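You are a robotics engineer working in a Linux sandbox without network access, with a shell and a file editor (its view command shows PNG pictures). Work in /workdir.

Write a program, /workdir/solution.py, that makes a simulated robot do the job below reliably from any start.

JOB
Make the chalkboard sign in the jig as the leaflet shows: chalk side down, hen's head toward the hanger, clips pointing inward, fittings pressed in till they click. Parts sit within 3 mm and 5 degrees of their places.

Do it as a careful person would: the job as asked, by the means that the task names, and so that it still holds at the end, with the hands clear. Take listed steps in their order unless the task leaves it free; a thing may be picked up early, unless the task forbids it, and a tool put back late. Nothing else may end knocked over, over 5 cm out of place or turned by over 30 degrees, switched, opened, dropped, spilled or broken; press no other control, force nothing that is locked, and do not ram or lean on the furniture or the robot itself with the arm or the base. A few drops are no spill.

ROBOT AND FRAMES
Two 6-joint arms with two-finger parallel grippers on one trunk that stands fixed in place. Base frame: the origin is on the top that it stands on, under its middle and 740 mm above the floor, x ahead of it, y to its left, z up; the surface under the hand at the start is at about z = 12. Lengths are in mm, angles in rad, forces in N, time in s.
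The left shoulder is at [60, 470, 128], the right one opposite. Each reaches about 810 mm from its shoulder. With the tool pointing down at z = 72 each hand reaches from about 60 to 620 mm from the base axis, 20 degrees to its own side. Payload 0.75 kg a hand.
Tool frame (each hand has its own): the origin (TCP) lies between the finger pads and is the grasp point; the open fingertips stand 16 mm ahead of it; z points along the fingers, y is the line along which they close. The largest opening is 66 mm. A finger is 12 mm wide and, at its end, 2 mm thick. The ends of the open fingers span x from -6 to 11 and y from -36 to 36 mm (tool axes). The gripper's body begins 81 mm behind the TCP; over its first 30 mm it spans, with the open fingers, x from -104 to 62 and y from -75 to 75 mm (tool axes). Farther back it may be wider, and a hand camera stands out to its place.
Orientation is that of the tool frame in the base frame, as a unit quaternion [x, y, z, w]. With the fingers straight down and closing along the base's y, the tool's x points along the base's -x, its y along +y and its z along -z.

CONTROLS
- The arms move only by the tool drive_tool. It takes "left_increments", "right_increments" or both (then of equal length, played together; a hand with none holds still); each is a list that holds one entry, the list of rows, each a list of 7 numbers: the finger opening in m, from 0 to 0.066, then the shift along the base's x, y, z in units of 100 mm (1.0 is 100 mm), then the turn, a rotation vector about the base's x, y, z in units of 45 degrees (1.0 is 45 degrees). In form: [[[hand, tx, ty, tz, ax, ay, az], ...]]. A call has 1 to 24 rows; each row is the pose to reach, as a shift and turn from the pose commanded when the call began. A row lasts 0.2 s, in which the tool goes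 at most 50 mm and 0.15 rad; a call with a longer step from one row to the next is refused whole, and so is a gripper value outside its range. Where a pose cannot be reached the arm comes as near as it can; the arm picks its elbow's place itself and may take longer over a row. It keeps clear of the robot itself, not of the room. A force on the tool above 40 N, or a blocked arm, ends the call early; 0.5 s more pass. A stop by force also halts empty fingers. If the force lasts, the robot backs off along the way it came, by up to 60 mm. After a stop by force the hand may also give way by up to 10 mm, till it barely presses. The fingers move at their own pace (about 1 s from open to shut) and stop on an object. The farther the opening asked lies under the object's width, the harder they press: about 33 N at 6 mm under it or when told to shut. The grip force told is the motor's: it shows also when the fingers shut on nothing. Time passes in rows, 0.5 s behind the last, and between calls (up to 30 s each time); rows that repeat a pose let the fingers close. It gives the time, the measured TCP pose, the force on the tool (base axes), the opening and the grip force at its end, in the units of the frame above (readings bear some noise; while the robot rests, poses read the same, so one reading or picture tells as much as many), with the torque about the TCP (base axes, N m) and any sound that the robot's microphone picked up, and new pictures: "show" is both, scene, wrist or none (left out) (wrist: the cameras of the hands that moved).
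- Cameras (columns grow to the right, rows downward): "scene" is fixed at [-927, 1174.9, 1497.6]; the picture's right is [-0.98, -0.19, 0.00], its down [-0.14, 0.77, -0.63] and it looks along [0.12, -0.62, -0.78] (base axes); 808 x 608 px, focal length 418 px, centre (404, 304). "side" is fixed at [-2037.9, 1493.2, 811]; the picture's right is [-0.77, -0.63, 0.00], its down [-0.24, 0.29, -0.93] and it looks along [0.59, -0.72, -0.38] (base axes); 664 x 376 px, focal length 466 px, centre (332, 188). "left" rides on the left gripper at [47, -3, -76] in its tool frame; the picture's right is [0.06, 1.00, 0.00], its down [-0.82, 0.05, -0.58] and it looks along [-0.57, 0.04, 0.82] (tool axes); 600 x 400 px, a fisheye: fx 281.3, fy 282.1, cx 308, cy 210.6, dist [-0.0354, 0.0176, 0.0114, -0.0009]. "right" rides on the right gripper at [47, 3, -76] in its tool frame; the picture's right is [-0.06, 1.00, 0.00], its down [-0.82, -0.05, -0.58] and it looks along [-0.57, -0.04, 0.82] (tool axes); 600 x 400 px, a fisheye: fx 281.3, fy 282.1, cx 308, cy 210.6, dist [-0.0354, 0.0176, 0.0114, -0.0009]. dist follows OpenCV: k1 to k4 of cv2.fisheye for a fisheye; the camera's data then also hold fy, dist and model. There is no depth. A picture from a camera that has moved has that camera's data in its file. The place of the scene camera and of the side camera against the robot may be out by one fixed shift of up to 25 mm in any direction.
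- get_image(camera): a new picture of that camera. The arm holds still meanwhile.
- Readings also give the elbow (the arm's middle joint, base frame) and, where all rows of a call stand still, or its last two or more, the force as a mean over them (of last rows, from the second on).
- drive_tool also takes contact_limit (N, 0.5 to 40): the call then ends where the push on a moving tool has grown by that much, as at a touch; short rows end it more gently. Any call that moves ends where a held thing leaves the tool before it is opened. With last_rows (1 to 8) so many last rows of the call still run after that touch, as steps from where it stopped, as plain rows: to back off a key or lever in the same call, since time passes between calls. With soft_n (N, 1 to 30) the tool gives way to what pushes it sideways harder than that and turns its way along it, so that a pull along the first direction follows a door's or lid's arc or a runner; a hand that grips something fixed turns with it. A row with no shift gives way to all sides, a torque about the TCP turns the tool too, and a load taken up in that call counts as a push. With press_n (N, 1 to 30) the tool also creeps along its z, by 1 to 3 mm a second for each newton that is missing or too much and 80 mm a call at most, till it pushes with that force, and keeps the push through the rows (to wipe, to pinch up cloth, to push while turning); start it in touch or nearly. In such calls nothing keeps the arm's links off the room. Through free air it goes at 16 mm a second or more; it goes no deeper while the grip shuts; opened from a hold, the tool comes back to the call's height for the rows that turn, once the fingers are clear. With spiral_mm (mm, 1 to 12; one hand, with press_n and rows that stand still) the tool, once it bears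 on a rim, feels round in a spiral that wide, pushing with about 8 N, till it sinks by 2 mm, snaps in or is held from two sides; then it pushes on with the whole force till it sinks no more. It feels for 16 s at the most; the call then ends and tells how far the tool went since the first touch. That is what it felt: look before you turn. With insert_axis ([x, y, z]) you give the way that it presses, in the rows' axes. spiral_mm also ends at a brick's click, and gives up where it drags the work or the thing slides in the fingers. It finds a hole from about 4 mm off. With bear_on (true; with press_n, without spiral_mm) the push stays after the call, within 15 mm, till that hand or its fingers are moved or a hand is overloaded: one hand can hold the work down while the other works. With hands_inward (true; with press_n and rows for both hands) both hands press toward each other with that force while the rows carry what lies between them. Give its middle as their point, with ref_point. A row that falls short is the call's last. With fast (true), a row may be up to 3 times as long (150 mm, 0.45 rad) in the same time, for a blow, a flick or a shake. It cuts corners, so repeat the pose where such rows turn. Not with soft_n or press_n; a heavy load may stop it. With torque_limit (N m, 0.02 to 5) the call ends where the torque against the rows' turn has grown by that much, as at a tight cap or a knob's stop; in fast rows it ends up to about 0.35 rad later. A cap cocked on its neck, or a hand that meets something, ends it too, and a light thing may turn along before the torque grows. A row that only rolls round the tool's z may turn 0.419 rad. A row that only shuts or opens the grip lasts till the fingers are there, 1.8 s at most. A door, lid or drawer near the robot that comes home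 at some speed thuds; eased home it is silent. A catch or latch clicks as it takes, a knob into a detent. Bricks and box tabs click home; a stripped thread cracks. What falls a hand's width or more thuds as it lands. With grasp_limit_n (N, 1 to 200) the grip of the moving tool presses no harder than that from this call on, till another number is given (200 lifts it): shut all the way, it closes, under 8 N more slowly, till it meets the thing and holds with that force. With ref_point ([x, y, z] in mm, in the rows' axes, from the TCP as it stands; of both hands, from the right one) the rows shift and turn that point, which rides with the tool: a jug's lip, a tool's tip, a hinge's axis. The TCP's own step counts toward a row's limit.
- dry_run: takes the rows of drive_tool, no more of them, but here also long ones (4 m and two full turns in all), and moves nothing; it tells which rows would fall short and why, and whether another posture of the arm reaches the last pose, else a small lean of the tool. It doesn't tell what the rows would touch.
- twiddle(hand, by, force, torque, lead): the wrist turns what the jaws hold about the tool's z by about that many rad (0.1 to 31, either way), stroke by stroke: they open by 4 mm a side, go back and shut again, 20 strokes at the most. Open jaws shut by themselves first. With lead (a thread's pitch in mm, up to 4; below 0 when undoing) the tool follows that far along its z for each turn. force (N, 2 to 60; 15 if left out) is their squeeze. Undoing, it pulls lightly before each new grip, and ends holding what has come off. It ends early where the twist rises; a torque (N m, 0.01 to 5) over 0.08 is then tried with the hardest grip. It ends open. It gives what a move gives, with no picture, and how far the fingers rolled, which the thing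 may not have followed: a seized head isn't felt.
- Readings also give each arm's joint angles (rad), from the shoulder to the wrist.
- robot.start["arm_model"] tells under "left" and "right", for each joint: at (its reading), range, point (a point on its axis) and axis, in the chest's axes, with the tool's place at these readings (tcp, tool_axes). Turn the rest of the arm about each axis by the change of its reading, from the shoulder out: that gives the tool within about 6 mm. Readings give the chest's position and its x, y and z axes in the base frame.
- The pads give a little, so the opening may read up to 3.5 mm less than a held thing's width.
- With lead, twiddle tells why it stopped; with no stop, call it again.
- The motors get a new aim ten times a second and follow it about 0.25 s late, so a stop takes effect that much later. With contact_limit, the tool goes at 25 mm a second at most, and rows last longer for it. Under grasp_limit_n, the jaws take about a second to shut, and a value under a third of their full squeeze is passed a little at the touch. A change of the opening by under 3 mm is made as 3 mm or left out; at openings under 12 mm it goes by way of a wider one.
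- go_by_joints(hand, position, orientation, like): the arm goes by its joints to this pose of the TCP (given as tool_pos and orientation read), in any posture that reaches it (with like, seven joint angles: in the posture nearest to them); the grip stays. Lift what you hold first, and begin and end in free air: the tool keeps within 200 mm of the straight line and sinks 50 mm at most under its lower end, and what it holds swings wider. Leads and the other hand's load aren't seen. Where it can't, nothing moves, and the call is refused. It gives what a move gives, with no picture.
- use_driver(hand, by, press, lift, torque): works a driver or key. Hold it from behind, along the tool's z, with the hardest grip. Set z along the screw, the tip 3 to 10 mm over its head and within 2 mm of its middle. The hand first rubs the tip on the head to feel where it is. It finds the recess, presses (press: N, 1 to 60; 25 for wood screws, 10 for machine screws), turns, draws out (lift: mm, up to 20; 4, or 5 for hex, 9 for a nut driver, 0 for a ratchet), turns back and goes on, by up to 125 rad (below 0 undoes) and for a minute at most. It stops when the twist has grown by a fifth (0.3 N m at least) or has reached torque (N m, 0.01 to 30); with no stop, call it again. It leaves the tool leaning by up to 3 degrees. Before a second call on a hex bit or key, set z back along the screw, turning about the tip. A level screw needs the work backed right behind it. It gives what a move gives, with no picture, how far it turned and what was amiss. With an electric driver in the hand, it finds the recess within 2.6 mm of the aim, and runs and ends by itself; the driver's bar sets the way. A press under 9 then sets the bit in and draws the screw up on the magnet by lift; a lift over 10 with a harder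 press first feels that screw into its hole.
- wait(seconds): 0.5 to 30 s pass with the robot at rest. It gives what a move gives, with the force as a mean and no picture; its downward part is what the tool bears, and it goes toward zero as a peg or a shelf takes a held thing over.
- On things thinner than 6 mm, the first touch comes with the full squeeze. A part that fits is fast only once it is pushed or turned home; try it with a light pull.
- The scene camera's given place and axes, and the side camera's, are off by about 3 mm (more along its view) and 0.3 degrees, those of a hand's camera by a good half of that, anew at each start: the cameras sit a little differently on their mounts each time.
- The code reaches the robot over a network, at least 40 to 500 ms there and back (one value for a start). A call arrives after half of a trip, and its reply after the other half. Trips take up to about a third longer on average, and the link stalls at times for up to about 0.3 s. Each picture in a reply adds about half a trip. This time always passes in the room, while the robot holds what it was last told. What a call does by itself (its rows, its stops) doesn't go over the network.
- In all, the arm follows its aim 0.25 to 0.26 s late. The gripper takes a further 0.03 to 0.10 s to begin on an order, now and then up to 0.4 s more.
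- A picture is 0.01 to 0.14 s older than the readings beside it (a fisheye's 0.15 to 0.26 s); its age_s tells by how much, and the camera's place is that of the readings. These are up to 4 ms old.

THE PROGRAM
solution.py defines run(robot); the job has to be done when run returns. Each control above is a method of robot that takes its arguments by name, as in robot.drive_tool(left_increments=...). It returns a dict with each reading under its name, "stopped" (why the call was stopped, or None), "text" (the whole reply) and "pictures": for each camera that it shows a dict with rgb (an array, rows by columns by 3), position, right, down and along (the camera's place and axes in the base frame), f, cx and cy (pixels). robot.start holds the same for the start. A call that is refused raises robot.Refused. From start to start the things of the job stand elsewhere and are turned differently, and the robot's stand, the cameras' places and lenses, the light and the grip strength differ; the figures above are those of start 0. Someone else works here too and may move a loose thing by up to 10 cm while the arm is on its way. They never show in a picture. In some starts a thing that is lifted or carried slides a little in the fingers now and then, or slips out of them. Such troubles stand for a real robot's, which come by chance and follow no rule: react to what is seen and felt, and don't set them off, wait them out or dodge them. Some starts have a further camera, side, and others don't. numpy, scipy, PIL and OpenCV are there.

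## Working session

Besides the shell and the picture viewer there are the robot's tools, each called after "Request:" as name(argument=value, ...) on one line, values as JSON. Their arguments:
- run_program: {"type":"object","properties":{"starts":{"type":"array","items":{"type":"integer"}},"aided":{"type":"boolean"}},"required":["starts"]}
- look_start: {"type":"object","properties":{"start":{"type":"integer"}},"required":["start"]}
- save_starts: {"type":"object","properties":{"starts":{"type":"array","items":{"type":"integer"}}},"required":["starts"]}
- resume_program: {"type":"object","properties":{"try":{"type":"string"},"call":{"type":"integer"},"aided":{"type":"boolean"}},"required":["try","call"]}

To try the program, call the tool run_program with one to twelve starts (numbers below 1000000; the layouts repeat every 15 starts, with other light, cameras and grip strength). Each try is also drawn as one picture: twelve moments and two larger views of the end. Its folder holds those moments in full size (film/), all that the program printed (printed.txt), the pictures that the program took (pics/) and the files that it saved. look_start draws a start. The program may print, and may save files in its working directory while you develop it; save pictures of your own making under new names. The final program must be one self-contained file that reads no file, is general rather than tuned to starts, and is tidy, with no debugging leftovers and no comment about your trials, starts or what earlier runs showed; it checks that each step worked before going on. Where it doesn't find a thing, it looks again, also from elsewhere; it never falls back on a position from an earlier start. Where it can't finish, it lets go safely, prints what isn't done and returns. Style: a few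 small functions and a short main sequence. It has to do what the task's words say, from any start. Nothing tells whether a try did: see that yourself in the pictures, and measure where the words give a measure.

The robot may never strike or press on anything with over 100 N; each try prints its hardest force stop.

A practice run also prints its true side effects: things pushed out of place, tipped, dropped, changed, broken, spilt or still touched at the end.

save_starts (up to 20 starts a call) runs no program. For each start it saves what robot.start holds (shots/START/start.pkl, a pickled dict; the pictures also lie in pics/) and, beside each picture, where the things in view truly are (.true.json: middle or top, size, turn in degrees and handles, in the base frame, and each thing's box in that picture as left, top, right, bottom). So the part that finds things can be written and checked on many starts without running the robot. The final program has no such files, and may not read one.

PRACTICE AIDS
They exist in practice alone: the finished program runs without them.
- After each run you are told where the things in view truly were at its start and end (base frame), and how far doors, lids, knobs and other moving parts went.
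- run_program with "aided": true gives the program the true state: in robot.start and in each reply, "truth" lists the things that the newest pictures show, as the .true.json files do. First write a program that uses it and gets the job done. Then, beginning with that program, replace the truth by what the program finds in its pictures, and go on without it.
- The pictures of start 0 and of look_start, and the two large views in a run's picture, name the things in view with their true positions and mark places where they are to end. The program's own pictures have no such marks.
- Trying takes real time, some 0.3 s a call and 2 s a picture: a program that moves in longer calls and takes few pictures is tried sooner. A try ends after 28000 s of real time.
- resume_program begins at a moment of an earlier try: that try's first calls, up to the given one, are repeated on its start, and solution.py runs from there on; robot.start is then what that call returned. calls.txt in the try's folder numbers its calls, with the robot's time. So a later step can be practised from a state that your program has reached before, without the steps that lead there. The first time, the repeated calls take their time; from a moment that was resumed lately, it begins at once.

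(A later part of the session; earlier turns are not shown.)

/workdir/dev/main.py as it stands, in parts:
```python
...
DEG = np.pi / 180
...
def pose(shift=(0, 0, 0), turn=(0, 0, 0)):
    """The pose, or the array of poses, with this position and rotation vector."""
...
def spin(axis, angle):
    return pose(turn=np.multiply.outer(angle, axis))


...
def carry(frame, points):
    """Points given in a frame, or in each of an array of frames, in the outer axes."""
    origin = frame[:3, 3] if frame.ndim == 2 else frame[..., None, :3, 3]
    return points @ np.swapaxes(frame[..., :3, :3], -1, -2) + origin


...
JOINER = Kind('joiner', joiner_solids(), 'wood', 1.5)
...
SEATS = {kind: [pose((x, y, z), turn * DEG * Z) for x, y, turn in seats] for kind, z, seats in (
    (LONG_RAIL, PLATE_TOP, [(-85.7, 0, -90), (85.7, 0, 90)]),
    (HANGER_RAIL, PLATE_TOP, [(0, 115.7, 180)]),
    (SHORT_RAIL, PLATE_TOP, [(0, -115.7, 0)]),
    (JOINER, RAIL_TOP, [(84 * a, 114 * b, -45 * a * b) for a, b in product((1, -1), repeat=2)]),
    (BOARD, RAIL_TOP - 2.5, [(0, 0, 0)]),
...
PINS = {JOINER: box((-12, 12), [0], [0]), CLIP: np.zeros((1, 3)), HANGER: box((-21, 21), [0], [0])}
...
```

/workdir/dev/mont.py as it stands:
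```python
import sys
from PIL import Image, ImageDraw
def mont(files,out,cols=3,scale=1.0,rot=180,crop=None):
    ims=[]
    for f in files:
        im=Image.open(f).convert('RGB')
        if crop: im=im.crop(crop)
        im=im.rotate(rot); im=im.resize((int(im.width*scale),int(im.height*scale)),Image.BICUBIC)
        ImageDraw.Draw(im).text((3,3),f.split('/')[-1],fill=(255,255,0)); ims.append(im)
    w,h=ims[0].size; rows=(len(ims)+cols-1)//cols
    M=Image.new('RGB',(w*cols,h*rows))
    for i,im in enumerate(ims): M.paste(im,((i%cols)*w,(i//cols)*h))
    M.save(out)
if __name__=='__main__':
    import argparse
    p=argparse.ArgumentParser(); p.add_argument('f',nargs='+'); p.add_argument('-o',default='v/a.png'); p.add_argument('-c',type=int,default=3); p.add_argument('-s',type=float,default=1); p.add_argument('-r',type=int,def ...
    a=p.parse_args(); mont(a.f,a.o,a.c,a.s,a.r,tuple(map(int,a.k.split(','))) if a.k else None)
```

```bash
cd /workdir; cat src/f_*.py src/g_*.py | head -400
```

```text
# ---------------------------------------------------------------- looking round

LEANS = np.array([(0, 0, 0)] + [(lean * np.cos(a), lean * np.sin(a), 0)
                                for lean in (0.3, 0.6) for a in np.arange(8) * 45 * DEG])
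ATTITUDES = (pose(turn=LEANS)[:, None] @ spin(Z, np.arange(12) * 30 * DEG) @ DOWN).reshape(-1, 4, 4)
CELL = 4
TABLE = np.dstack(np.meshgrid(np.arange(-100, 780, CELL), np.arange(-900, 940, CELL), 0.0, indexing='ij'))
ON_TABLE = (abs(TABLE[..., 0] - 325) < 360) & (np.hypot(TABLE[..., 0] - 60, abs(TABLE[..., 1]) - 470) > 125)
UNSEEN = Kind('unseen things', [box((120, 480), (-900, 900), (0, 150)), box((520, 800), (-900, 900), (0, 270))],
              'none', 40)


def viewpoints(arm, point, distance, relief):
    """Tool poses from which the hand's camera sees a point past the fingers, and the joint angles there."""
    tools = ATTITUDES.copy()
    tools[:, :3, 3] = point - tools[:, :3, :3] @ (arm.camera[:3, 3] + distance * unit(np.array([-0.25, 0, 1])))
    joints, good = arm.reach(tools)
    good[good] = arm.room(joints[good], relief, 66) == 3
    return tools[good], joints[good]


def look_from(cell, arm, tool):
    cell.use(arm).travel(tool)
    if arm.width < 64:
        arm.grip(66)
    return arm.look()


def look_at(cell, point, earlier, near):
    """A picture of a point from close by, and from another side than the earlier pictures."""
    relief, options = cell.relief(), []
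    for arm, distance in product([arm for arm in cell.arms if not arm.load], near + np.array([0, 50, 120, 200])):
        for tool, joints in zip(*viewpoints(arm, point, distance, relief)):
            sight = (tool @ arm.camera)[:3, 3] - point
            hidden = relief.over(point + 14 * Z + np.linspace(0.1, 1, 60)[:, None] * sight, 2) < 0
            apart = min([norm(unit(sight) - unit(view.camera[:3, 3] - point)) for view in earlier] + [0.75])
            effort = 0.08 * norm(joints - arm.joints) + 0.3 * any(view.arm is not arm for view in earlier)
            options.append((apart + 0.5 * unit(sight)[2] - distance / 250 - effort - hidden, arm, tool))
    if not options:
        raise Trouble('no camera gets near enough')
    _, arm, tool = max(options, key=lambda option: option[0])
    return look_from(cell, arm, tool)


def look_round(cell, points, near):
    views = []
    for point in points:
        views.append(look_at(cell, point, views, near))
    return views


def sweep(cell, arm, height):
    """Pictures of the arm's side of the table from high up."""
    views = []
    for radius, roll, bearings in ((260, 0, (-20, 15, 50, 80)), (400, 0, (60, 35, 10, -15)), (340, 150, (0, 35, 70))):
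        for bearing in bearings:
            ahead = pose((60, 470 * arm.side, height)) @ spin(Z, -arm.side * bearing * DEG) @ pose(radius * X)
            views.append(look_from(cell, arm, ahead @ spin(Z, arm.side * roll * DEG) @ DOWN))
    return views


def table_grey(views):
    colours = []
    for view in views:
        pixels = view.project(TABLE[::4, ::4])
        colours.append(sample(view.rgb, pixels)[sample(view.free.view(np.uint8), pixels) > 0])
    logs = np.log(np.vstack(colours) + 5)
    for tolerance in 0.2, 0.1, 0.05:
        tint = logs[:, 0] - logs[:, 2]
        logs = logs[abs(tint - np.median(tint)) < tolerance]
    return np.exp(logs.mean(0)) - 5


def sight_jig(view):
    """The jig's pose as one picture has it, and the information on that pose; None if too little of it shows."""
    blocks = np.array([solid.mean(0) for solid in BLOCKS.shape.solids])
    pixels = view.blobs('green', 25)
    if len(pixels) < 5:
        return None
    seen = view.onto(pixels, blocks[0, 2])
    turns = spin(Z, np.arange(-40, 41, 4) * DEG)
    places = np.repeat(turns, len(seen) * len(blocks), 0)
    places[:, :3, 3] = (seen[:, None] - carry(turns, blocks)[:, None]).reshape(-1, 3)
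    distances = norm(seen[:, None] - carry(places, blocks)[:, None], axis=-1)
    best = np.exp(-distances.min(2) ** 2 / 200).sum(1).argmax()
    met = distances[best].min(1) < 18
    if met.sum() < 5:
        return None
    pairs, spread = blocks[distances[best].argmin(1)[met]], np.repeat([30, 0.1], 3)
    step = least_squares(lambda x: np.r_[(view.project(carry(moved(places[best], x), pairs)) - pixels[met]).ravel(),
                                         x / spread], np.zeros(6), loss='soft_l1').x
    place, share, information = fit(BLOCKS, moved(places[best], step), [view], spread)
    return (view, inv(view.camera) @ place, information) if share > 0.4 else None


def sight_fingers(arm, views):
    """Where the camera sits on the hand, from the fingertips in its pictures."""
    tips = Kind('fingertips', list(finger_points(views[0].opening, (-12, 16))), 'finger', 1.5)
    found = []
    for view in views:
        tool = arm.tool(view.joints)
        near_tips = grown(view.cover(finger_points(view.opening, (0, 16)), tool), 14)
        place = fit(tips, tool, [view], np.repeat([5, 1e-4], 3), (12, 8, 5, 3, 2), near_tips)[0]
        found.append((inv(place) @ view.camera)[:3, 3])
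    return np.median(found, 0)


def calibrate(cell):
    """Fits the jig's pose and both arms' errors to the sightings of the jig."""
    sightings = list(filter(None, map(sight_jig, cell.views)))
    if {view.arm for view, _, _ in sightings} != set(cell.arms):
        raise Trouble('the jig is not in sight')
    cameras = [sight_fingers(arm, [view for view in cell.views if view.arm is arm][-7:]) for arm in cell.arms]
    floor = np.diag(np.repeat([0.5, 0.002], 3) ** 2)
    groups = []
    for arm in cell.arms:
        own = [(view.joints, local, np.linalg.cholesky(inv(inv(information) + floor)).T)
               for view, local, information in sightings if view.arm is arm]
        groups.append([np.array(column) for column in zip(*own)])

    def adopt(values):
        cell.jig = pose((*values[36:38], 0), values[38] * Z)
        for arm, errors in zip(cell.arms, values[:36].reshape(2, 18)):
            arm.set_errors(errors)

    def residuals(values):
        adopt(values)
        out = [values[:36]]
        for arm, camera, (joints, local, weights) in zip(cell.arms, cameras, groups):
            out += [np.einsum('nij,nj->ni', weights, gap(cell.jig, arm.tool(joints) @ arm.camera @ local)).ravel(),
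                    (arm.camera[:3, 3] - camera) / 0.2]
        return np.concatenate(out)

    middle = np.median([(view.camera @ local)[:2, 3] for view, local, _ in sightings], 0)
    guess = np.r_[cell.arms[0].errors, cell.arms[1].errors, middle, 0]
    best = least_squares(residuals, guess, loss='soft_l1', f_scale=2).x
    debug('calibrate', len(sightings), np.sqrt(np.mean(residuals(best)[36:] ** 2)), best[36:], cameras, best[:36])
    adopt(best)
    for view in cell.views:
        view.camera = view.arm.tool(view.joints) @ view.arm.camera


def circle_jig(cell, arm, count, distances):
    """Looks at the jig from postures that differ as much as they can from those used so far."""
    relief = cell.relief()
    aims = carry(cell.jig, box((-40, 40), (-50, 50), [20]))
    tools, joints = (np.concatenate(column) for column in zip(*(
        viewpoints(arm, aim, distance, relief) for aim, distance in product(aims, distances))))
    used, chosen = [view.joints for view in cell.views if view.arm is arm], []
    for _ in range(count):
        chosen.append(norm((joints[:, None] - used) * (2, 2, 2, 2, 2, 0.7), axis=2).min(1).argmax())
        used.append(joints[chosen[-1]])
    return [look_from(cell, arm, tools[index]) for index in sorted(chosen, key=lambda index: joints[index, 5])]


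def colour_map(views, things, colour, heights):
    """Over the table, at each of some heights: how far the views agree on a colour, and how many saw the spot."""
    points = np.vstack([TABLE + np.multiply.outer(height, Z) for height in heights])
    total = count = 0
    for view in views:
        votes = view.votes(points, colour, things)
        total, count = total + votes, count + abs(votes)
    return np.split(total / (count + 0.3), len(heights)), np.split(count, len(heights))


def match_plan(kind, maps, heights, turns, zone):
    """How well, and at which pose within a zone, a large thing's sections best match the colour maps."""
    half = int(norm(kind.shape.points, axis=1).max() / CELL) + 5
    around = CELL * np.dstack(np.mgrid[-half:half + 1, -half:half + 1, :1])
    best = -np.inf, None
    for turn in turns:
        score = np.where(zone, 0.0, -9.0)
        for colours, height in zip(maps, heights):
            section = carry(inv(turn), around.reshape(-1, 3) + (0.1, 0.1, height))
            inside = kind.shape.holds(section).reshape(around.shape[:2])
            border = grown(inside, 4) & ~grown(inside, 1)
            kernel = inside / inside.sum() - 0.5 * border / border.sum()
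            score += cv2.filter2D(colours, -1, kernel, borderType=cv2.BORDER_CONSTANT) / len(heights)
        if score.max() > best[0]:
            best = score.max(), pose(TABLE.reshape(-1, 3)[score.argmax()]) @ turn
    return best


def within(point, radius):
    return norm(TABLE[..., :2] - point[:2], axis=2) < radius


def best_views(views, kind, place, count=8):
    """The pictures that show most of a thing."""
    points = carry(place, kind.shape.points)[None]

    def worth(view):
        pixels = view.project(points)
        shown = sample(view.free.view(np.uint8), pixels) * view.unhidden(points, pixels, 5)
        return shown.mean() / norm(points.mean(1) - view.camera[:3, 3]) ** 0.5
    return sorted(views, key=worth)[-count:]


LEVEL = 10, 10, 1e-3, 1e-5, 1e-5, 0.1


def find_large(cell, kind, views, zone, heights, swing=12, doubt=(0, 0, 0)):
    """Finds a large thing that stands level in a zone; its edges are tried along the way in which it is in doubt."""
    turns = pose(-cell.jig[:3, 3]) @ cell.jig @ spin(Z, np.arange(-swing, swing + 1, 4) * DEG)
    score, guess = match_plan(kind, colour_map(views, cell.things, kind.colour, heights)[0], heights, turns, zone)
    if score < 0.2:
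        debug('none', kind.name, score)
        return None
    views, count = best_views(views, kind, guess), int(norm(doubt) / 10)
    shifts = np.outer(np.linspace(-1, 1, 2 * count + 1), doubt)
    place, share = best_fit(kind, guess @ pose(shifts), views, LEVEL, (8, 5, 3))
    debug('large', kind.name, score, share, gap(guess, place)[[0, 1, 5]], inv(cell.jig) @ place)
    cell.things.append(Thing(kind, place))
    return cell.things[-1]


def find_bench(cell):
    """Finds what stands round the jig."""
    cell.things += [Thing(kind, cell.jig) for kind in (PLATE, BLOCKS, NEIGHBOURS)]
    jig, views = cell.jig[:3, 3], cell.views
    tray = find_large(cell, TRAY, views, within(jig, 600), [15])
    stand = tray and find_large(cell, STAND, views, within(tray.middle, 300), [24], doubt=30 * X)
    if not stand:
        raise Trouble('the stand with the chalkboard is not in sight')
    cell.things.append(Thing(BOARD, stand.place @ pose(78 * Z, 90 * DEG * Y)))
    rack = find_large(cell, RACK, views, within(tray.middle, 450), [15, 70], doubt=20 * Y)
    if rack:
        find_large(cell, POST, views, within(rack.middle, 250), [15, 70], swing=0)
    find_large(cell, LEAFLET, views, within(jig, 400) & (TABLE[..., 0] > jig[0]), [3], doubt=100 * Y)


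# ---------------------------------------------------------------- finding the small parts

UPS = spin(Y, np.arccos(np.linspace(1, -1, 130))) @ spin(Z, 2.4 * np.arange(130))
ALL_TURNS = (spin(Z, np.arange(20) * 18 * DEG)[:, None] @ UPS).reshape(-1, 4, 4)
SIGHTS = (spin(Y, np.arccos(np.linspace(1, -1, 400))) @ spin(Z, 2.4 * np.arange(400)))[:, 2, :3]
SLOPES = 12


def spots(cell, kind, views, zone):
    """Where in a zone the views show something of a fitting's colour that isn't known yet, likeliest first."""
    heights = np.array([7, 15, 23, 31, 41, 49])
    points = TABLE + heights[:, None, None, None] * Z
    clear = cell.relief().over(points[..., None, :], 0)
    maps = np.array([cv2.blur(level, (3, 3)) for level in colour_map(views, cell.things, kind.colour, heights)[0]])
    maps *= zone & (clear > 0) & (clear < 22)
    while maps.max() > 0.15:
        spot = points.reshape(-1, 3)[maps.argmax()]
        for _ in range(4):
            blob = np.maximum(maps - maps.max() / 2, 0) * within(spot, kind.shape.radius + 6)
            spot = np.tensordot(blob, points, 3) / blob.sum()
        maps *= ~within(spot, kind.shape.radius + 4) & (maps < maps.max())
        yield spot


@cache
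def aspects(kind):
    """For each direction of sight: points on the edges that show, the way across each, and its weight."""
    out = []
    for sight in SIGHTS:
        points, across, outline = kind.shape.edges(kind.shape.middle + 140 * sight)
        along = kind.shape.tangents[norm(kind.shape.points - points[:, None], axis=2).argmin(1)]
        lengths = (norm(np.cross(along, sight), axis=1) * np.where(outline, 1, 0.5)).cumsum()
        chosen = np.searchsorted(lengths, (np.arange(64) + 0.5) / 64 * lengths[-1])
        out.append((points[chosen], across[chosen], lengths[-1]))
    return [np.array(column) for column in zip(*out)]


def sharp_edges(view, colour):
    """For each slope, a picture of where sharp edges with that slope border on a colour. Soft shadows drop out."""
    rgb = np.sqrt(view.rgb + np.float32(5))
    fine, coarse = ([cv2.Sobel(cv2.GaussianBlur(rgb, (0, 0), blur), -1, *order) for order in ((1, 0), (0, 1))]
                    for blur in (0.8, 3))
    grain = np.median(norm(fine[0], axis=2)[view.free]) + 0.3
    weight = view.free * (0.5 + cv2.dilate(view.colour(colour), np.ones((5, 5))) / 510)
    out = []
    for c, s in ring(0, 0, 1, 0, 2 * SLOPES)[:SLOPES, :2]:
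        across, soft = (norm(c * x + s * y, axis=2) for x, y in (fine, coarse))
        along = norm(c * fine[1] - s * fine[0], axis=2)
        out.append(ramp(across - along - soft, 0.5 * grain, 3 * grain) * weight)
    return np.float32(out)


def widened(edges, pixels):
    """Lets each edge of each view count, less and less, up to some pixels away."""
    square = np.ones((2 * pixels + 1,) * 2)
    return np.array([[cv2.GaussianBlur(cv2.dilate(layer, square), (0, 0), 0.5 + pixels / 2) for layer in layers]
                     for layers in edges])


def best_shifts(kind, places, shifts, views, edges):
    """Each pose moved by that shift which lays its edges best on those in the views; best poses first."""
    points, across, lengths = aspects(kind)
    scores, middle = np.zeros((len(places), len(shifts))), places[:, :3, 3].mean(0)
    for view, layers in zip(views, edges):
        aspect = (((inv(places) @ view.camera)[:, :3, 3] - kind.shape.middle) @ SIGHTS.T).argmax(1)
        pixels = view.project(carry(places, points[aspect]))
        normals = view.project(carry(places, points[aspect] + across[aspect])) - pixels
        slopes = np.rint(np.arctan2(normals[..., 1], normals[..., 0]) * SLOPES / np.pi) % SLOPES
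        strides = np.array([1, layers.shape[2]])
        cells = np.int32(slopes * layers[0].size + np.rint(pixels) @ strides)
        offsets = np.int32(np.rint(view.project(middle + shifts) - view.project(middle)) @ strides)
        for number, offset in enumerate(offsets):
            scores[:, number] += (layers.take(cells + offset, mode='clip').mean(1) - 0.3) * lengths[aspect]
    return (pose(shifts[scores.argmax(1)]) @ places)[np.argsort(-scores.max(1))]


def recognise(kind, point, views, reach=7.5):
    """The pose of a fitting near a point, in whatever way it lies, and the share of its edges that are met."""
    random, centring = np.random.default_rng(0), pose(-np.median(kind.shape.points, 0))
    edges = [sharp_edges(view, kind.colour) for view in views]
    steps = np.arange(-reach, reach + 1, 3)
    shifts = box(steps, steps, steps[abs(steps) < 0.7 * reach])
    places = best_shifts(kind, pose(point) @ ALL_TURNS @ centring, shifts, views, widened(edges, 2))
    for keep, turn, pixels in (200, 0.12, 2), (120, 0.1, 1), (60, 0.06, 1), (30, 0.04, 0):
        places, steps = places[:keep], np.array([-1, 0, 1]) * (0.5 + 0.4 * pixels)
        nudges = inv(centring) @ pose(turn=turn * random.normal(size=(len(places), 24, 3))) @ centring
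        places = np.vstack([places, *(places[:, None] @ nudges)])
        places = best_shifts(kind, places, box(steps, steps, steps), views, widened(edges, pixels))
        distinct = np.sort(np.unique(np.rint(places[:, :2, :3] / (3 * turn)), axis=0, return_index=True)[1])
        lowest = carry(places[distinct], kind.shape.points[::9])[..., 2].min(1)
        places = places[distinct][lowest >= min(-5, lowest.max())]
    return best_fit(kind, places[:8], views, np.repeat([3, 0.2], 3), (3, 2, 2))


def find_fittings(cell, kind, count, views, zone):
    """Finds up to so many fittings of a kind that aren't known yet."""
    found = []
    for spot in islice(spots(cell, kind, views, zone), count + 6):
        nearest = best_views(views, kind, pose(spot), 3)
        place, share = recognise(kind, spot, nearest)
        if share < 0.5:
            place, share = recognise(kind, spot, nearest, 15)
        debug('spot', kind.name, spot, place, share)
        if share > 0.25 and all(norm(gap(place, other)[:3]) > 10 for _, other in found):
            found.append((share, place))
        if sum(share > 0.5 for share, _ in found) == count:
            break
    return [Thing(kind, place) for _, place in sorted(found, key=lambda item: -item[0])[:count]]


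def find_hole(view, point, reach=4):
    """The place of a hole in a rail's top near a point, and how clearly it shows."""
    steps = np.arange(-reach - 6, reach + 6.1, 0.25)
    points = point + np.dstack(np.meshgrid(steps, steps, 0))
    pixels = view.project(points)
    shown = sample(view.free.view(np.uint8), pixels) * view.unhidden(points, pixels, 5)
    light = np.log(sample(view.rgb, pixels)[..., 0] + 10)
    radii = np.hypot(*np.mgrid[-6:6.1:0.25, -6:6.1:0.25])
    means, shares = [], []
    for part in radii < 3.2, (radii > 3.6) & (radii < 5.5):
        kernel = np.float32(part / part.sum())
        shares.append(cv2.matchTemplate(shown, kernel, cv2.TM_CCORR))
        means.append(cv2.matchTemplate(light * shown, kernel, cv2.TM_CCORR) / np.maximum(shares[-1], 0.01))
    contrast = (means[1] - means[0]) * (np.min(shares, 0) > 0.6)
    return points[24:-24, 24:-24].reshape(-1, 3)[contrast.argmax()], contrast.max()


def read_rail(place, views):
    """The kind and the pose of a rail that lies about at a place, by the pattern of its holes."""
    def support(option):
        holes = carry(option[1], option[0].shape.holes)
        contrasts = np.array([[find_hole(view, hole, 3)[1] for view in views] for hole in holes])
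        seen = contrasts != 0
        return np.sum((np.tanh(contrasts) - 0.35) * seen / (seen.sum(1, keepdims=True) + 0.3))
    places = [place @ pose(x * X, turn * Z) for x in range(-108, 109, 4) for turn in (0, np.pi)]
    return max(product(RAILS, places), key=support)
```

```bash
cd /workdir; cat src/h_*.py; cat dev/stub.sh dev/full.py; grep -c "examine .* rail" runs/038*/dbg.txt; cat /tmp/bash_jobs.1000/1596e2d91a04/stdout
```

```text
# ---------------------------------------------------------------- ways to hold a part

def rail_pinches():
    for along, tilt, side in product(range(-50, 51, 25), range(-40, 41, 5), (1, -1)):
        yield (along, 0, 13), side * Y, -Z, tilt, (0, 7), 37.8, abs(along) / 150


def fitting_pinches(middle, axis, width, cost):
    for tilt, side, aside, depth in product(range(0, 360, 5), (1, -1), (-2, 0, 2), (0.5, 2, 3.5, 5)):
        looseness = abs(aside) / 10 + (5 - depth) ** 2 / 12
        yield middle, side * axis, np.roll(axis, 1), tilt, (aside, depth), width, cost + looseness


def board_pinches():
    for along, tilt, end, side in product(range(-40, 41, 20), range(-50, 51, 10), (1, -1), (1, -1)):
        yield (along, -102 * end, 0), side * Z, end * Y, tilt, (0, 20), 4, abs(along) / 150 + abs(tilt) / 100


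PINCHES = {**{kind: [rail_pinches()] for kind in RAILS}, BOARD: [board_pinches()],
           JOINER: [fitting_pinches(5.5 * Z, X, 38, 0), fitting_pinches(5.5 * Z, Y, 13, 0.3),
                    fitting_pinches(5.5 * Z, Z, 11, 1)],
           CLIP: [fitting_pinches(6.5 * Z, X, 14, 0), fitting_pinches(8.5 * Z, Y, 16, 0),
                  fitting_pinches(1.5 * Z, Z, 23, 1), fitting_pinches((0, 18, 1.5), Z, 3, 1)],
           HANGER: [fitting_pinches(5.5 * Z, X, 54, 0), fitting_pinches(9.7 * Z, Z, 3, 1),
                    *(fitting_pinches((x, 0, 5.5), Y, 12, 1) for x in (21, -21))]}


@cache
def grips(kind):
    """The tool's poses on a part, the part's width at each, and what speaks against each."""
    out = []
    for middle, axis, ahead, tilt, (aside, depth), width, cost in chain(*PINCHES[kind]):
        tool = pose(middle)
        tool[:3, :3] = np.c_[np.cross(axis, ahead), axis, ahead]
        tool = tool @ spin(Y, tilt * DEG) @ pose((aside, 0, depth) - FINGERTIP)
        fingers = finger_points(width + 5, np.arange(17, -8, -3)).reshape(-1, 3)
        if not kind.shape.holds(carry(tool, np.vstack([fingers + X, fingers - X]))).any():
            out.append((tool, width, cost))
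    return [np.array(column) for column in zip(*out)]


def askew(tools, skew):
    return tools @ pose(FINGERTIP - 4 * norm(skew) * Z, skew) @ pose(-FINGERTIP)


def slack(skew):
    """By how much the fingers stand wider than a part before they shut on it."""
    return 9 + 16 * norm(skew)


def awkwardness(arm, kind, place, skew, relief):
    """For each grip, how hard it is to take or to leave a part at a place; infinite where it can't be done."""
    tools, widths, _ = grips(kind)
    tools = askew(place @ tools, skew)
    lean = np.arccos(np.clip(-tools[:, 2, 2], -1, 1)) * (kind is not BOARD)
    cost = np.where(lean < 1.1, 0.5 * lean ** 2 + 1.5 * ramp(lean, 0.8, 1.1), np.inf)
    for width, poses in product(np.unique(widths), (tools, tools @ pose(-30 * Z), pose(25 * Z) @ tools)):
        chosen = np.flatnonzero(np.isfinite(cost) & (widths == width))
        joints, good = arm.reach(poses[chosen])
        cost[chosen[~good]] = np.inf
        room = arm.room(joints[good], relief, min(66, width + slack(skew)))
        cost[chosen[good]] += np.array([np.inf, 0.5, 0.1, 0])[room] + 0.25 * ramp(joints[good, 2], 1, 0.66)
    return cost


RESTS = dict.fromkeys((JOINER, HANGER), [(0 * X, 0.2), (90 * X, 0), (-90 * X, 0), (180 * X, 0)])
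RESTS[CLIP] = [(90 * Y, 0), (-90 * Y, 0), (90 * X, 0.2), (180 * X, 0.2)]
BOARD_ENTRY = pose(102 * Y, -17 * DEG * X) @ pose(-102 * Y)
SKEWS = box((0, 0.25, -0.25, 0.45, -0.45), [0], (0, 0.25, -0.25, 0.5, -0.5))


def finger_ramp(arm, tool, entry, relief):
    """The pose in which the finger under the board is a steep ramp down to its seat, and what speaks against it."""
    seat = entry @ inv(BOARD_ENTRY)
    tip = min(carry(tool, FINGERTIP + box([0], (-20, 20), [0])), key=lambda point: point[2])
    end = carry(seat, np.array([carry(inv(seat), tip)[0], -92, 7]))
    easings = box((0, 5, 10), (-12, 0, 12), range(-24, 25, 8)) * DEG
    tools = pose(end, (easings - 33 * DEG * X) @ seat[:3, :3].T) @ pose(-tip) @ tool
    joints, good = arm.reach(tools)
    change = norm(joints - arm.reach(tool)[0], axis=1)
    blocked = (arm.room(joints, relief, 40) == 0) | (abs(joints[:, 5]) > HIGHEST[5]) | (change > 3.4)
    costs = 0.3 * change + 2 * norm(easings * (2, 1, 1), axis=1) + 0.4 * ~good + 2 * blocked
    return tools[costs.argmin()], costs.min()


def open_table(relief):
    """How much bare table there is round each spot."""
    return cv2.distanceTransform(np.uint8((relief.over(TABLE[:, :, None], 0) == 0) & ON_TABLE), cv2.DIST_L2, 5) * CELL


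def resting_places(cell, thing, relief):
    """Poses on the bare table in which a part can be left to be gripped anew, and what speaks against each."""
    free = open_table(relief)
    radii = np.array([norm(TABLE - arm.shoulder[:3, 3] * (1, 1, 0), axis=2) for arm in cell.arms])
    roomy = np.minimum(free, 75) - 0.5 * np.maximum(0, 150 - norm(TABLE, axis=2))
    out = []
    for merit in roomy - 0.5 * radii.max(0), *(roomy - 0.2 * abs(radii - 330) - 0.05 * abs(TABLE[..., 1])):
        spot = TABLE.reshape(-1, 3)[np.where((free > 40) & (TABLE[..., 0] < cell.jig[0, 3]), merit, -np.inf).argmax()]
        for (tilt, cost), turn in product(RESTS.get(thing.kind, [(0 * X, 0)]), range(0, 360, 30)):
            place = pose(spot, turn * DEG * Z) @ pose(turn=tilt * DEG)
            points = carry(place, thing.kind.shape.points)
            lift = -points[:, 2].min() * Z
            if relief.over(points + lift + 8 * Z, 2) > 0:
                out.append((pose(lift) @ place, cost))
    return out


def hindrance(cell, kind, goal, relief, wanted):
    """For each arm and each wanted grip, what speaks against fitting a part that is held so."""
    tools, costs = grips(kind)[0], np.zeros(wanted.shape)
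    if kind in PINS:
        costs += 6 * ramp(tools[:, 2, :3] @ unit(cell.arms[0].camera[:3, 3] - FINGERTIP), 0.75, 0.3)
    if kind is BOARD:
        for side, grip in np.argwhere(wanted):
            costs[side, grip] = finger_ramp(cell.arms[side], goal @ tools[grip], goal, relief)[1]
    return costs


def plan(cell, thing, goals):
    """The first move on the easiest way that brings a part to one of its goals.

    Gives the arm, the grip, how the hand is turned askew of that grip in a tight spot, and the target;
    or None if there is no way. The costs are tabled by skew, target, arm and grip."""
    kind, relief, targets = thing.kind, cell.relief(thing), list(goals)
    tools, effort = grips(kind)[0], grips(kind)[2] + 1.5
    stale = sum(np.exp(-norm(gap(thing.place @ tools, tool) / np.repeat([10, 0.3], 3), axis=1) ** 2)
                for tool in thing.tried)

    def costs(place, skew=SKEWS[0]):
        return np.array([awkwardness(arm, kind, place, skew, relief) for arm in cell.arms])

    starts, onward = costs(thing.place)[None] + effort + stale, np.array([costs(goal) for goal in goals])
    onward += hindrance(cell, kind, goals[0], relief, np.isfinite(starts[0] + onward[0]))
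    if (starts + onward).min() > 4.5 and kind is not BOARD:
        places, risks = zip(*resting_places(cell, thing, relief))
        targets += places
        there, last = np.array([costs(place) for place in places]), onward
        for _ in range(3):
            rest = risks + (there + effort + onward.min(0)).min((1, 2))
            onward = np.vstack([last, there + rest[:, None, None]])
        if kind in PINS:
            starts = np.array([costs(thing.place, skew) + effort + stale + 5 * norm(skew) for skew in SKEWS])
    totals = np.float32(starts)[:, None] + np.float32(onward)
    totals[1:, :len(goals)] = np.inf
    if np.isinf(totals.min()):
        return None
    skew, target, side, grip = np.unravel_index(totals.argmin(), totals.shape)
    debug('plan', thing.kind.name, totals.min(), starts.min(), target, len(goals), side, grips(thing.kind)[1][grip], grips(thing.kind)[2][grip], 'lean', [np.degrees(np.arccos(-(p @ tools[grip])[2, 2])) for p in (thing.place, targets[target])], SKEWS[skew], targets[target])
    return cell.arms[side], grip, SKEWS[skew], targets[target]


#!/bin/bash
# usage: stub.sh rundir call 'body'
cat > /workdir/solution.py <<EOT
import sys; sys.path.insert(0,'/workdir/dev')
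from harness import *
def run(robot):
    r=Rec(robot,$2); cell,_=restore('/workdir/runs/$1/n$2.pkl',r,views=False)
    $3
EOT
import sys; sys.path.insert(0,'/workdir/dev')
import harness
def run(robot):
    harness.M.run(harness.Rec(robot))
runs/038_start30/dbg.txt:8
runs/038_start31/dbg.txt:9
runs/038_start33/dbg.txt:8
runs/038_start36/dbg.txt:10
runs/038_start38/dbg.txt:9
runs/038_start39/dbg.txt:8
```

```bash
cd /workdir; cat > /tmp/y.py <<'EOF'
import sys; sys.path.insert(0,'/workdir/dev')
from main import *
for seat in [s@spin(Z,t) for s in SEATS[JOINER] for t in (0,np.pi)]:
    holes=carry(seat,PINS[JOINER])
    for which in 0,1:
        outward = np.sign(np.cross(holes[which] - holes[1 - which], seat[:3, 3])[2])
        hook = seat @ spin(Z, outward * 12 * DEG)
        hook = pose(holes[which] - carry(hook, PINS[JOINER][1 - which]) + 6 * Z) @ hook
        p=carry(hook,PINS[JOINER])
        print(which, abs(holes[which][:2]).round(1), abs(p[1-which][:2]).round(1), 'free', abs(p[which][:2]).round(1))
EOF
python3 /tmp/y.py; sleep 200; cat /tmp/bash_jobs.1000/1596e2d91a04/stdout;  cat /tmp/bash_jobs.1000/1596e2d91a04/rc
```

```text
0 [ 75.5 122.5] [ 75.5 122.5] free [ 62.4 142.6]
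1 [ 92.5 105.5] [ 92.5 105.5] free [112.6  92.4]
0 [ 92.5 105.5] [ 92.5 105.5] free [112.6  92.4]
1 [ 75.5 122.5] [ 75.5 122.5] free [ 62.4 142.6]
0 [ 75.5 122.5] [ 75.5 122.5] free [ 62.4 142.6]
1 [ 92.5 105.5] [ 92.5 105.5] free [112.6  92.4]
0 [ 92.5 105.5] [ 92.5 105.5] free [112.6  92.4]
1 [ 75.5 122.5] [ 75.5 122.5] free [ 62.4 142.6]
0 [ 92.5 105.5] [ 92.5 105.5] free [112.6  92.4]
1 [ 75.5 122.5] [ 75.5 122.5] free [ 62.4 142.6]
0 [ 75.5 122.5] [ 75.5 122.5] free [ 62.4 142.6]
1 [ 92.5 105.5] [ 92.5 105.5] free [112.6  92.4]
0 [ 92.5 105.5] [ 92.5 105.5] free [112.6  92.4]
1 [ 75.5 122.5] [ 75.5 122.5] free [ 62.4 142.6]
0 [ 75.5 122.5] [ 75.5 122.5] free [ 62.4 142.6]
1 [ 92.5 105.5] [ 92.5 105.5] free [112.6  92.4]
start30 90:68/68/70(0.1,0.1) 116:59/59/59(0.0,0.2) 123:85/85/85(0.0,0.0) 148:66/66/66(0.0,0.3) 154:85/84/85(0.1,0.2) 180:66/66/66(0.0,0.5) 186:65/65/66(0.1,0.4) 212:71/71/70(0.0,0.1)
start31 91:84/85/84(0.0,0.2) 118:66/66/66(0.0,0.3) 124:70/71/71(0.0,0.2) 149:65/64/65(0.0,0.8) 155:80/81/81(0.0,0.1) 161:79/79/78(0.0,0.3) 190:68/69/69(0.0,0.8) 196:83/84/83(0.0,0.1) 230:72/72/73(0.0,0.3)
start33 92:64/64/64(0.1,0.3) 116:61/61/62(0.1,1.0) 122:66/66/67(0.1,0.5) 151:65/65/65(0.1,0.2) 157:75/76/75(0.1,0.2) 186:66/64/66(0.0,0.2) 192:75/74/76(0.1,0.9) 217:68/69/68(0.1,0.2)
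start36 90:77/77/77(0.0,0.2) 100:72/71/71(0.0,0.3) 124:67/67/67(0.0,0.2) 130:79/79/80(0.0,0.5) 156:64/64/64(0.0,0.2) 162:73/73/74(0.1,0.3) 168:74/73/73(0.1,0.1) 196:66/66/67(0.0,0.7) 202:78/78/78(0.1,0.3) 229:64/65/64(0.0,0.7)
start38 92:67/67/67(0.1,0.1) 116:61/61/62(0.0,0.5) 122:74/74/74(0.0,0.4) 128:68/68/69(0.0,0.6) 156:58/56/58(0.2,1.0) 162:71/71/72(0.1,0.2) 185:50/49/49(0.0,0.3) 191:68/68/69(0.0,0.2) 215:58/58/57(0.2,0.8)
start39 90:81/81/81(0.1,0.1) 114:65/65/66(0.1,0.2) 120:86/86/86(0.0,0.1) 146:63/63/64(0.0,0.5) 152:85/85/85(0.1,0.1) 174:71/71/71(0.1,0.5) 180:81/81/81(0.0,0.1) 215:62/62/62(0.0,0.0)
0
```

```bash
cd /workdir; ls runs/038_start39/n3*.pkl; grep -n "" runs/038_start39/dbg.txt | sed -n '/^[0-9]*:.36[0-9]/,+40p' | grep -v settle | grep -v approach | head -30 | cut -c1-200; cat dev/harness.py | head -120
```

```text
runs/038_start39/n301.pkl
runs/038_start39/n330.pkl
runs/038_start39/n343.pkl
runs/038_start39/n353.pkl
runs/038_start39/n365.pkl
runs/038_start39/n385.pkl
runs/038_start39/n399.pkl
204:[361 1639s/297] take [-0.13  0.03  0.06 -0.01 -0.01 -0.01] 0.82
207:[364 1646s/297] gripped 38 36.70 33.10 [ 0.65 -0.19  0.07  0.    0.1   0.71]
208:[365 1651s/297] CHECKPOINT
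209:[367 1663s/298] hold [ 0.05  0.06 -0.2   0.04 -0.21 -0.45] 0.74 36.70
210:[367 1663s/298] holes [0.5  2.25] [-0.5   0.75] [0.67 0.81] pitch 25.77
216:[373 1689s/298] drawn [-0.09 -2.84 -1.05 -0.01 -0.24 -0.24] [-0.7  -0.71  0.  ] (16.70 17.80 0.40)
217:[377 1705s/298] hold [ 1.73 -0.16  0.31 -0.04 -0.71  0.19] 0.52 36.70
218:[377 1705s/298] holes [-0.25  0.25] [-0.5   0.25] [0.05 0.72] pitch 24.18
219:[379 1717s/299] hold [ 1.69 -0.15  0.32 -0.   -0.74 -0.11] 0.46 36.70
223:[385 1730s/299] CHECKPOINT
224:[391 1748s/303] examine joiner <[ 405.3 -427.4    8.3] [-98.1  -0.  -90. ]> 0.74 [11.52 -0.51 -3.97 -0.56 91.43  5.68]
225:[391 1748s/303] misfit 355.27 -13.96
226:[391 1786s/336] plan joiner 4.82 1.61 135 4 1 38 0.00 lean (5.00 5.00) [0. 0. 0.] <[ 132.  -148.     8.3] [-30.   0. -90.]>
227:[394 1819s/336] take [ 0.41 -0.3   0.01  0.01 -0.02  0.06] 0.69
231:[398 1828s/336] gripped 38 36.70 33.00 [ 0.84  0.22  1.55  0.11  0.26 -0.11]
232:[399 1831s/336] CHECKPOINT
233:[401 1840s/337] hold [ 0.3   0.06  0.19  0.02 -0.49 -0.  ] 0.65 36.70
236:[406 1852s/337] CHECKPOINT
237:[411 1868s/341] examine joiner <[ 132.8 -148.1    7.8] [-30.3   0.  -90. ]> 0.70 [ 0.07 -0.16  0.41 -0.37  0.12 -0.06]
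238:[411 1868s/341] misfit 317.82 -14.46
239:[411 1869s/342] plan joiner 3.10 1.60 0 4 0 38 0.39 lean (45.00 45.00) [0. 0. 0.] <[435.5 143.2  34. ] [-45.2   0.    0. ]>
240:[415 1887s/342] take [ 0.39 -1.3  -0.15 -0.03  0.04  0.14] 0.79
244:[419 1896s/343] gripped 38 36.70 32.80 [-0.46  1.4  -0.48  0.36  0.11 -0.12]
import sys, pickle, time, json, glob, os, copy
sys.path.insert(0,'/workdir/dev')
import numpy as np, cv2
cv2.setNumThreads(1)
import main as M
from main import *
np.set_printoptions(linewidth=220,suppress=True,precision=2)
PLAIN=('stops so far','left_','right_','chest','time','left joints','right joints')
def fmt(a):
    if isinstance(a,np.ndarray) and a.shape==(4,4): return '<%s %s>'%(a[:3,3].round(1),np.degrees(Rotation.from_matrix(a[:3,:3]).as_euler('ZYX')).round(1))
    if isinstance(a,(float,np.floating)): return '%.2f'%a
    if isinstance(a,(list,tuple)): return '('+' '.join(map(fmt,a))+')'
    return str(a)
class Rec:
    def __init__(s,robot,n=0):
        import warnings; warnings.simplefilter('ignore')
        s.r=robot; s.start=robot.start; s.Refused=robot.Refused; s.n=n; s.f=open('log.pkl','wb'); s.t=open('dbg.txt','w'); s.t0=time.time(); s.last=robot.start
        M.debug=s.debug
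    def debug(s,*a,view=None,things=()):
        if isinstance(a[0],str) and a[0]=='CHECKPOINT': dump('n%d'%s.n,a[1]); a=a[:1]
        for v in ([] if view is None else view if isinstance(view,list) else [view]):
            os.makedirs('dbg',exist_ok=True); save('dbg/%04d_%s.png'%(v.n,a[0]),draw(v,things,z=1.5))
            pickle.dump((v.arm.name,v.arm.errors,v.arm.grey,{k:x for k,x in v.__getstate__().items() if k!='arm'},list(things)),open('dbg/%04d_%s.pkl'%(v.n,a[0]),'wb'))
        s.t.write('[%d %.0fs/%.0f] '%(s.n,time.time()-s.t0,time.process_time())+' '.join(map(fmt,a))+'\n'); s.t.flush()
    def __getattr__(s,name):
        def call(**kw):
            s.n+=1
            r=getattr(s.r,name)(**kw)
            if 'time' in r: s.last=r
            rec={k:v for k,v in r.items() if k!='pictures'}; rec['call']=(name,kw); rec['n']=s.n
            pickle.dump(rec,s.f); s.f.flush()
            odd=[l for l in r['text'].split('\n') if not l.startswith(PLAIN)]
            if odd and name!='get_image': s.debug('NOTE',' | '.join(odd))
            if name=='get_image':
                for p in r['pictures'].values(): p['n']=s.n
            return r
        return call
_vi=M.View.__init__
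def _init(self,arm,picture): _vi(self,arm,picture); self.raw=cv2.imencode('.png',picture['rgb'])[1]; self.n=picture.get('n')
M.View.__init__=_init
M.View.__getstate__=lambda v:{k:getattr(v,k) for k in('arm','opening','joints','camera','raw','n')}
M.Lens.__getstate__=lambda v:{}
M.Cell.__getstate__=lambda c:{**c.__dict__,'robot':None,'views':c.views if getattr(c,'keep',0) else [],'readings':{k:v for k,v in c.readings.items() if k!='pictures'}}
def _kind(name): return next(v for v in vars(M).values() if isinstance(v,M.Kind) and v.name==name)
M.Kind.__reduce__=lambda k:(_kind,(k.name,))
PIC=dict(f=281.3,fy=282.1,cx=308.0,cy=210.6,dist=np.array([-0.0354,0.0176,0.0114,-0.0009]),rgb=np.zeros((400,600,3),np.uint8))
LENS=None
def revive(v):
    a=v.arm; keep=a.cell.readings; cam,q=v.camera,v.joints; T=a.shoulder@frames(q)[-1]; a.cell.readings={a.name+"_gripper_width":v.opening,a.name+"_tool_pos":T[:3,3],a.name+"_orientation":Rotation.from_matrix(T[:3,:3]).as_quat()}
    _vi(v,a,dict(rgb=cv2.imdecode(v.raw,-1))); a.cell.readings=keep; v.camera=cam; return v
def dump(name,cell,**extra): pickle.dump((cell,extra),open(name+'.pkl','wb'))
def restore(path,robot=None,views=True):
    global LENS
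    cell,extra=pickle.load(open(path,'rb')); LENS=LENS or M.Lens(PIC)
    for a in cell.arms: a.lens=LENS; [a.__dict__.setdefault(k,0) for k in ('strain','errand')]
    if views:
        for v in cell.views: revive(v)
        for a in cell.arms:
            if not hasattr(a,'grey'): a.grey=table_grey([v for v in cell.views if v.arm is a])
    if robot: cell.robot=robot; cell.readings=robot.start
    return cell,extra
def startno(): return int(os.getcwd().split('start')[-1].split('_')[0])
def truth(s):
    th={}
    for f in glob.glob(f'/workdir/shots/{s%15}/pics/*.true.json'):
        for t in json.load(open(f))['things']: th[(t['name'],tuple(t['centre']))]=t
    return list(th.values())
def trueJ(s): return np.array({0:(350,130,0),6:(350,130,0),3:(300,30,0),14:(300,30,0),8:(300,180,0)}.get(s%15,(350,30,0)),float)
def save(f,im): cv2.imwrite(f,np.ascontiguousarray(im[...,::-1]) if im.ndim==3 else im)
def grid(ims,c):
    ims=list(ims)+[np.zeros_like(ims[0])]*(-len(ims)%c); return np.vstack([np.hstack(ims[i:i+c]) for i in range(0,len(ims),c)])
def draw(v,things=(),z=1,at=None,half=50,gamma=.8,outline=False):
    A=np.array([[z,0,z/2-.5],[0,z,z/2-.5]],float); size=(int(600*z),int(400*z))
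    if at is not None: c=v.project(at); A[:,2]=z*(half-c); size=(int(2*half*z),)*2
    im=cv2.warpAffine(cv2.imdecode(v.raw,-1),A,size,flags=cv2.INTER_CUBIC); im=(255*(im/255)**gamma).astype(np.uint8)
    for t in things:
        P,_,o=t.kind.shape.edges((inv(t.place)@v.camera)[:3,3])
        for u,oo in zip(v.project(carry(t.place,P))*z+A[:,2],o):
            if oo or not outline: cv2.circle(im,(int(round(u[0])),int(round(u[1]))),0 if z<3 else 1,(0,255,255) if oo else (255,0,255),-1)
    return im
def furnish(cell,s):
    J=cell.jig; W=J@inv(pose(trueJ(s))); L=[t for t in truth(s) if t['name']=='leaflet' and abs(t['centre'][1])<400]
    cell.things=cell.things[:3]+[Thing(PLATE,J),Thing(BLOCKS,J),Thing(TRAY,J@pose((-40,-315,0))),Thing(STAND,J@pose((125,-315,0))),Thing(BOARD,J@pose((125,-315,78),Y*np.pi/2)),Thing(RACK,J@pose((-45,-625,0))),Thing(POST,J@pose((75,-680,0)))]
    if L: cell.things.append(Thing(LEAFLET,W@pose((*L[0]['centre'][:2],0),Z*(L[0]['yaw']+90)*DEG)@pose(-96.5*X)))
    else: cell.things+=[Thing(LEAFLET,J@pose((150,y,0))) for y in(-100,55)]
    cell.things+=[Thing(LEAFLET,J@pose((120,y,0))) for y in(-800,785)]
    return W
def loud(): M.debug=lambda *a:print('  ',*map(fmt,a))

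def now(r,name=''):
    return [(t['name'],t['centre'],t['yaw'],t.get('tilt',0)) for t in r.get('truth',[]) if name in t['name']]
def logs(*spec):
    out=[]
    for f,n in spec:
        h=open(f'/workdir/runs/{f}/log.pkl','rb')
        while 1:
            try: r=pickle.load(h)
            except Exception: break
            if r['n']<=n: out.append(r)
    return out
def told(r,h): return pose(r[h+'_tool_pos'],Rotation.from_quat(r[h+'_orientation']).as_rotvec())
def dbgview(cell,f):
    name,errors,grey,state,things=pickle.load(open(f,'rb')); v=M.View.__new__(M.View); v.__dict__.update(state)
    v.arm=cell.arms[name=='right']; v.arm.set_errors(errors); v.arm.grey=grey; return revive(v),things
```

```bash
cd /workdir; ls runs/038_start39 | grep -v '^n[0-9]' ; head -5 runs/038_start39/calls.txt | cut -c1-400; ls runs/038_start39/pics | head; ls runs/038_start39/pics | wc -l; df -h /workdir | tail -1; dev/stub.sh 038_start39 365 'a=[a for a in cell.arms if a.load][0]; next(a.errands)(); M.debug("CHECKPOINT",cell); [a.travel(a.rest) for a in cell.arms]'; cat solution.py
```

```text
calls.txt
dbg
dbg.txt
film
film.png
log.pkl
pics
printed.txt
solution.py
1 3.5 s drive_tool
2 8.8 s drive_tool
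3 9.0 s get_image
4 11.6 s drive_tool
5 11.8 s get_image
000_left.json
000_left.png
000_right.json
000_right.png
000_scene.json
000_scene.png
000_side.json
000_side.png
004_left.json
004_left.png
646
/dev/vda        252G  7.4G   74G  10% /
import sys; sys.path.insert(0,'/workdir/dev')
from harness import *
def run(robot):
    r=Rec(robot,365); cell,_=restore('/workdir/runs/038_start39/n365.pkl',r,views=False)
    a=[a for a in cell.arms if a.load][0]; next(a.errands)(); M.debug("CHECKPOINT",cell); [a.travel(a.rest) for a in cell.arms]
```

Request:
resume_program(try="038_start39", call=365)

```text
start 39: the program ran to its end; ended at 1062 s after 25 calls; force stops 0; side effects: none; picture: runs/039_start39/film.png
truly, at the start (base frame, mm): long rail middle [59.0, 222.0, 11.0], turned 64.0 degrees; short rail middle [223.0, 301.0, 11.0], turned -110.0 degrees; long rail middle [387.0, 355.0, 11.0], turned -90.0 degrees; hanger rail middle [444.0, 305.0, 11.0], turned -91.0 degrees; hen chalkboard middle [475.0, -285.0, 78.0], turned -90.0 degrees; bow tie joiner middle [212.0, -141.0, 11.0], turned -53.0 degrees; bow tie joiner middle [118.0, -280.0, 11.0], turned 77.0 degrees; bow tie joiner middle [392.0, -427.0, 13.0], turned -138.0 degrees; bow tie joiner middle [191.0, -402.0, 11.0], turned -120.0 degrees; retaining clip middle [276.0, -141.0, 7.0], turned 160.0 degrees; retaining clip middle [32.0, -111.0, 7.0], turned 65.0 degrees; retaining clip middle [455.0, -157.0, 12.0], turned -150.0 degrees; retaining clip middle [413.0, -275.0, 7.0], turned 147.0 degrees; picture hanger middle [270.0, -463.0, 11.0], turned -43.0 degrees; leaflet middle [593.0, 81.0, 133.0], turned -92.0 degrees; orange pumpkin slat middle [305.0, -513.0,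 78.0], turned 0.0 degrees
truly, at the end (base frame, mm): long rail middle [264.0, 30.0, 23.0], turned -90.0 degrees; short rail middle [350.0, -86.0, 23.0], turned 0.0 degrees; long rail middle [436.0, 30.0, 23.0], turned 90.0 degrees; hanger rail middle [349.0, 146.0, 23.0], turned 180.0 degrees; hen chalkboard middle [475.0, -285.0, 78.0], turned -90.0 degrees; bow tie joiner middle [265.0, -84.0, 35.0], turned -88.0 degrees; bow tie joiner middle [118.0, -280.0, 11.0], turned 77.0 degrees; bow tie joiner middle [407.0, -429.0, 9.0], turned -88.0 degrees; bow tie joiner middle [265.0, 144.0, 35.0], turned 1.0 degrees; retaining clip middle [276.0, -141.0, 7.0], turned 160.0 degrees; retaining clip middle [455.0, -157.0, 12.0], turned -150.0 degrees; retaining clip middle [413.0, -275.0, 7.0], turned 147.0 degrees; picture hanger middle [270.0, -463.0, 11.0], turned -43.0 degrees; orange pumpkin slat middle [305.0, -513.0, 78.0], turned 0.0 degrees; cream pumpkin slat middle [305.0, -554.0, 78.0], turned 0.0 degrees; orange pumpkin slat middle [305.0, -595.0, 78.0], turned 0.0 degrees
```

```bash
cd /workdir; cat runs/039_start39/dbg.txt | cut -c1-200; ls runs/039_start39/dbg/*.png; rm -f v/a.png; python3 dev/mont.py runs/039_start39/dbg/*_hold.png -c 2 -s 0.9 -r 0
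```

```text
[367 11s/3] hold [ 0.04  0.09 -0.26  0.04 -0.1  -0.4 ] 0.71 36.70
[367 11s/3] holes [0.25 2.25] [-0.5  0.5] [0.7  0.79] pitch 25.77
[368 16s/3]  settle 0 [ 0.74 -1.   -1.98 -0.44 -0.42 -0.07] (1.70 2.00 3.30)
[369 20s/3]  settle 1 [ 0.14 -1.08 -3.23 -0.44 -0.16 -0.07] (1.00 3.10 2.60)
[370 24s/3]  settle 2 [ 0.02 -0.88  0.35 -0.7  -0.16 -0.02] (-3.40 -3.80 1.50)
[371 31s/3]  settle 3 [-0.45 -0.16 -2.38 -0.34  0.04 -0.21] (3.20 4.20 2.20)
[372 39s/3]  settle 4 [ 0.04  0.52  1.97 -0.45 -0.16 -0.16] (0.80 1.80 3.30)
[373 45s/3]  settle 5 [-0.37 -0.19 -0.06 -0.71 -0.16 -0.18] (0.30 -0.50 1.90)
[374 48s/3]  approach [ 0.58 -0.32  0.34 -0.49 -0.27  0.23] (1.30 1.50 3.40)
[374 49s/3] hooked [ 0.67 -0.49  0.32 -0.49 -0.27  0.23] [-0.69 -0.72  0.  ] (1.30 1.50 3.40)
[375 53s/3] drawn [-0.5  -1.48 -1.35 -0.54 -0.12  0.36] [-0.69 -0.72  0.  ] (14.00 15.20 0.60)
[379 72s/4] hold [ 1.7  -0.43  0.4  -0.08 -1.    0.21] 0.54 36.70
[379 72s/4] holes [-0.25  1.25] [-0.25  0.5 ] [0.66 0.79] pitch 24.53
[382 94s/4] hold [ 1.93 -0.06  0.12 -0.02 -0.65  0.16] 0.48 36.70
[383 101s/4]  settle 0 [ 0.09 -0.97  0.02 -0.15  0.11 -0.08] (0.70 0.20 3.60)
[384 106s/4]  approach [ 1.62 -1.02  4.68  0.03 -0.37 -0.1 ] (-0.80 -0.50 14.30)
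[385 110s/4]  approach [ 3.36 -0.55  3.66  0.14 -0.91 -0.41] (0.90 -1.30 16.20)
[388 120s/4] CHECKPOINT
runs/039_start39/dbg/0367_hold.png
runs/039_start39/dbg/0379_hold.png
runs/039_start39/dbg/0382_hold.png
```

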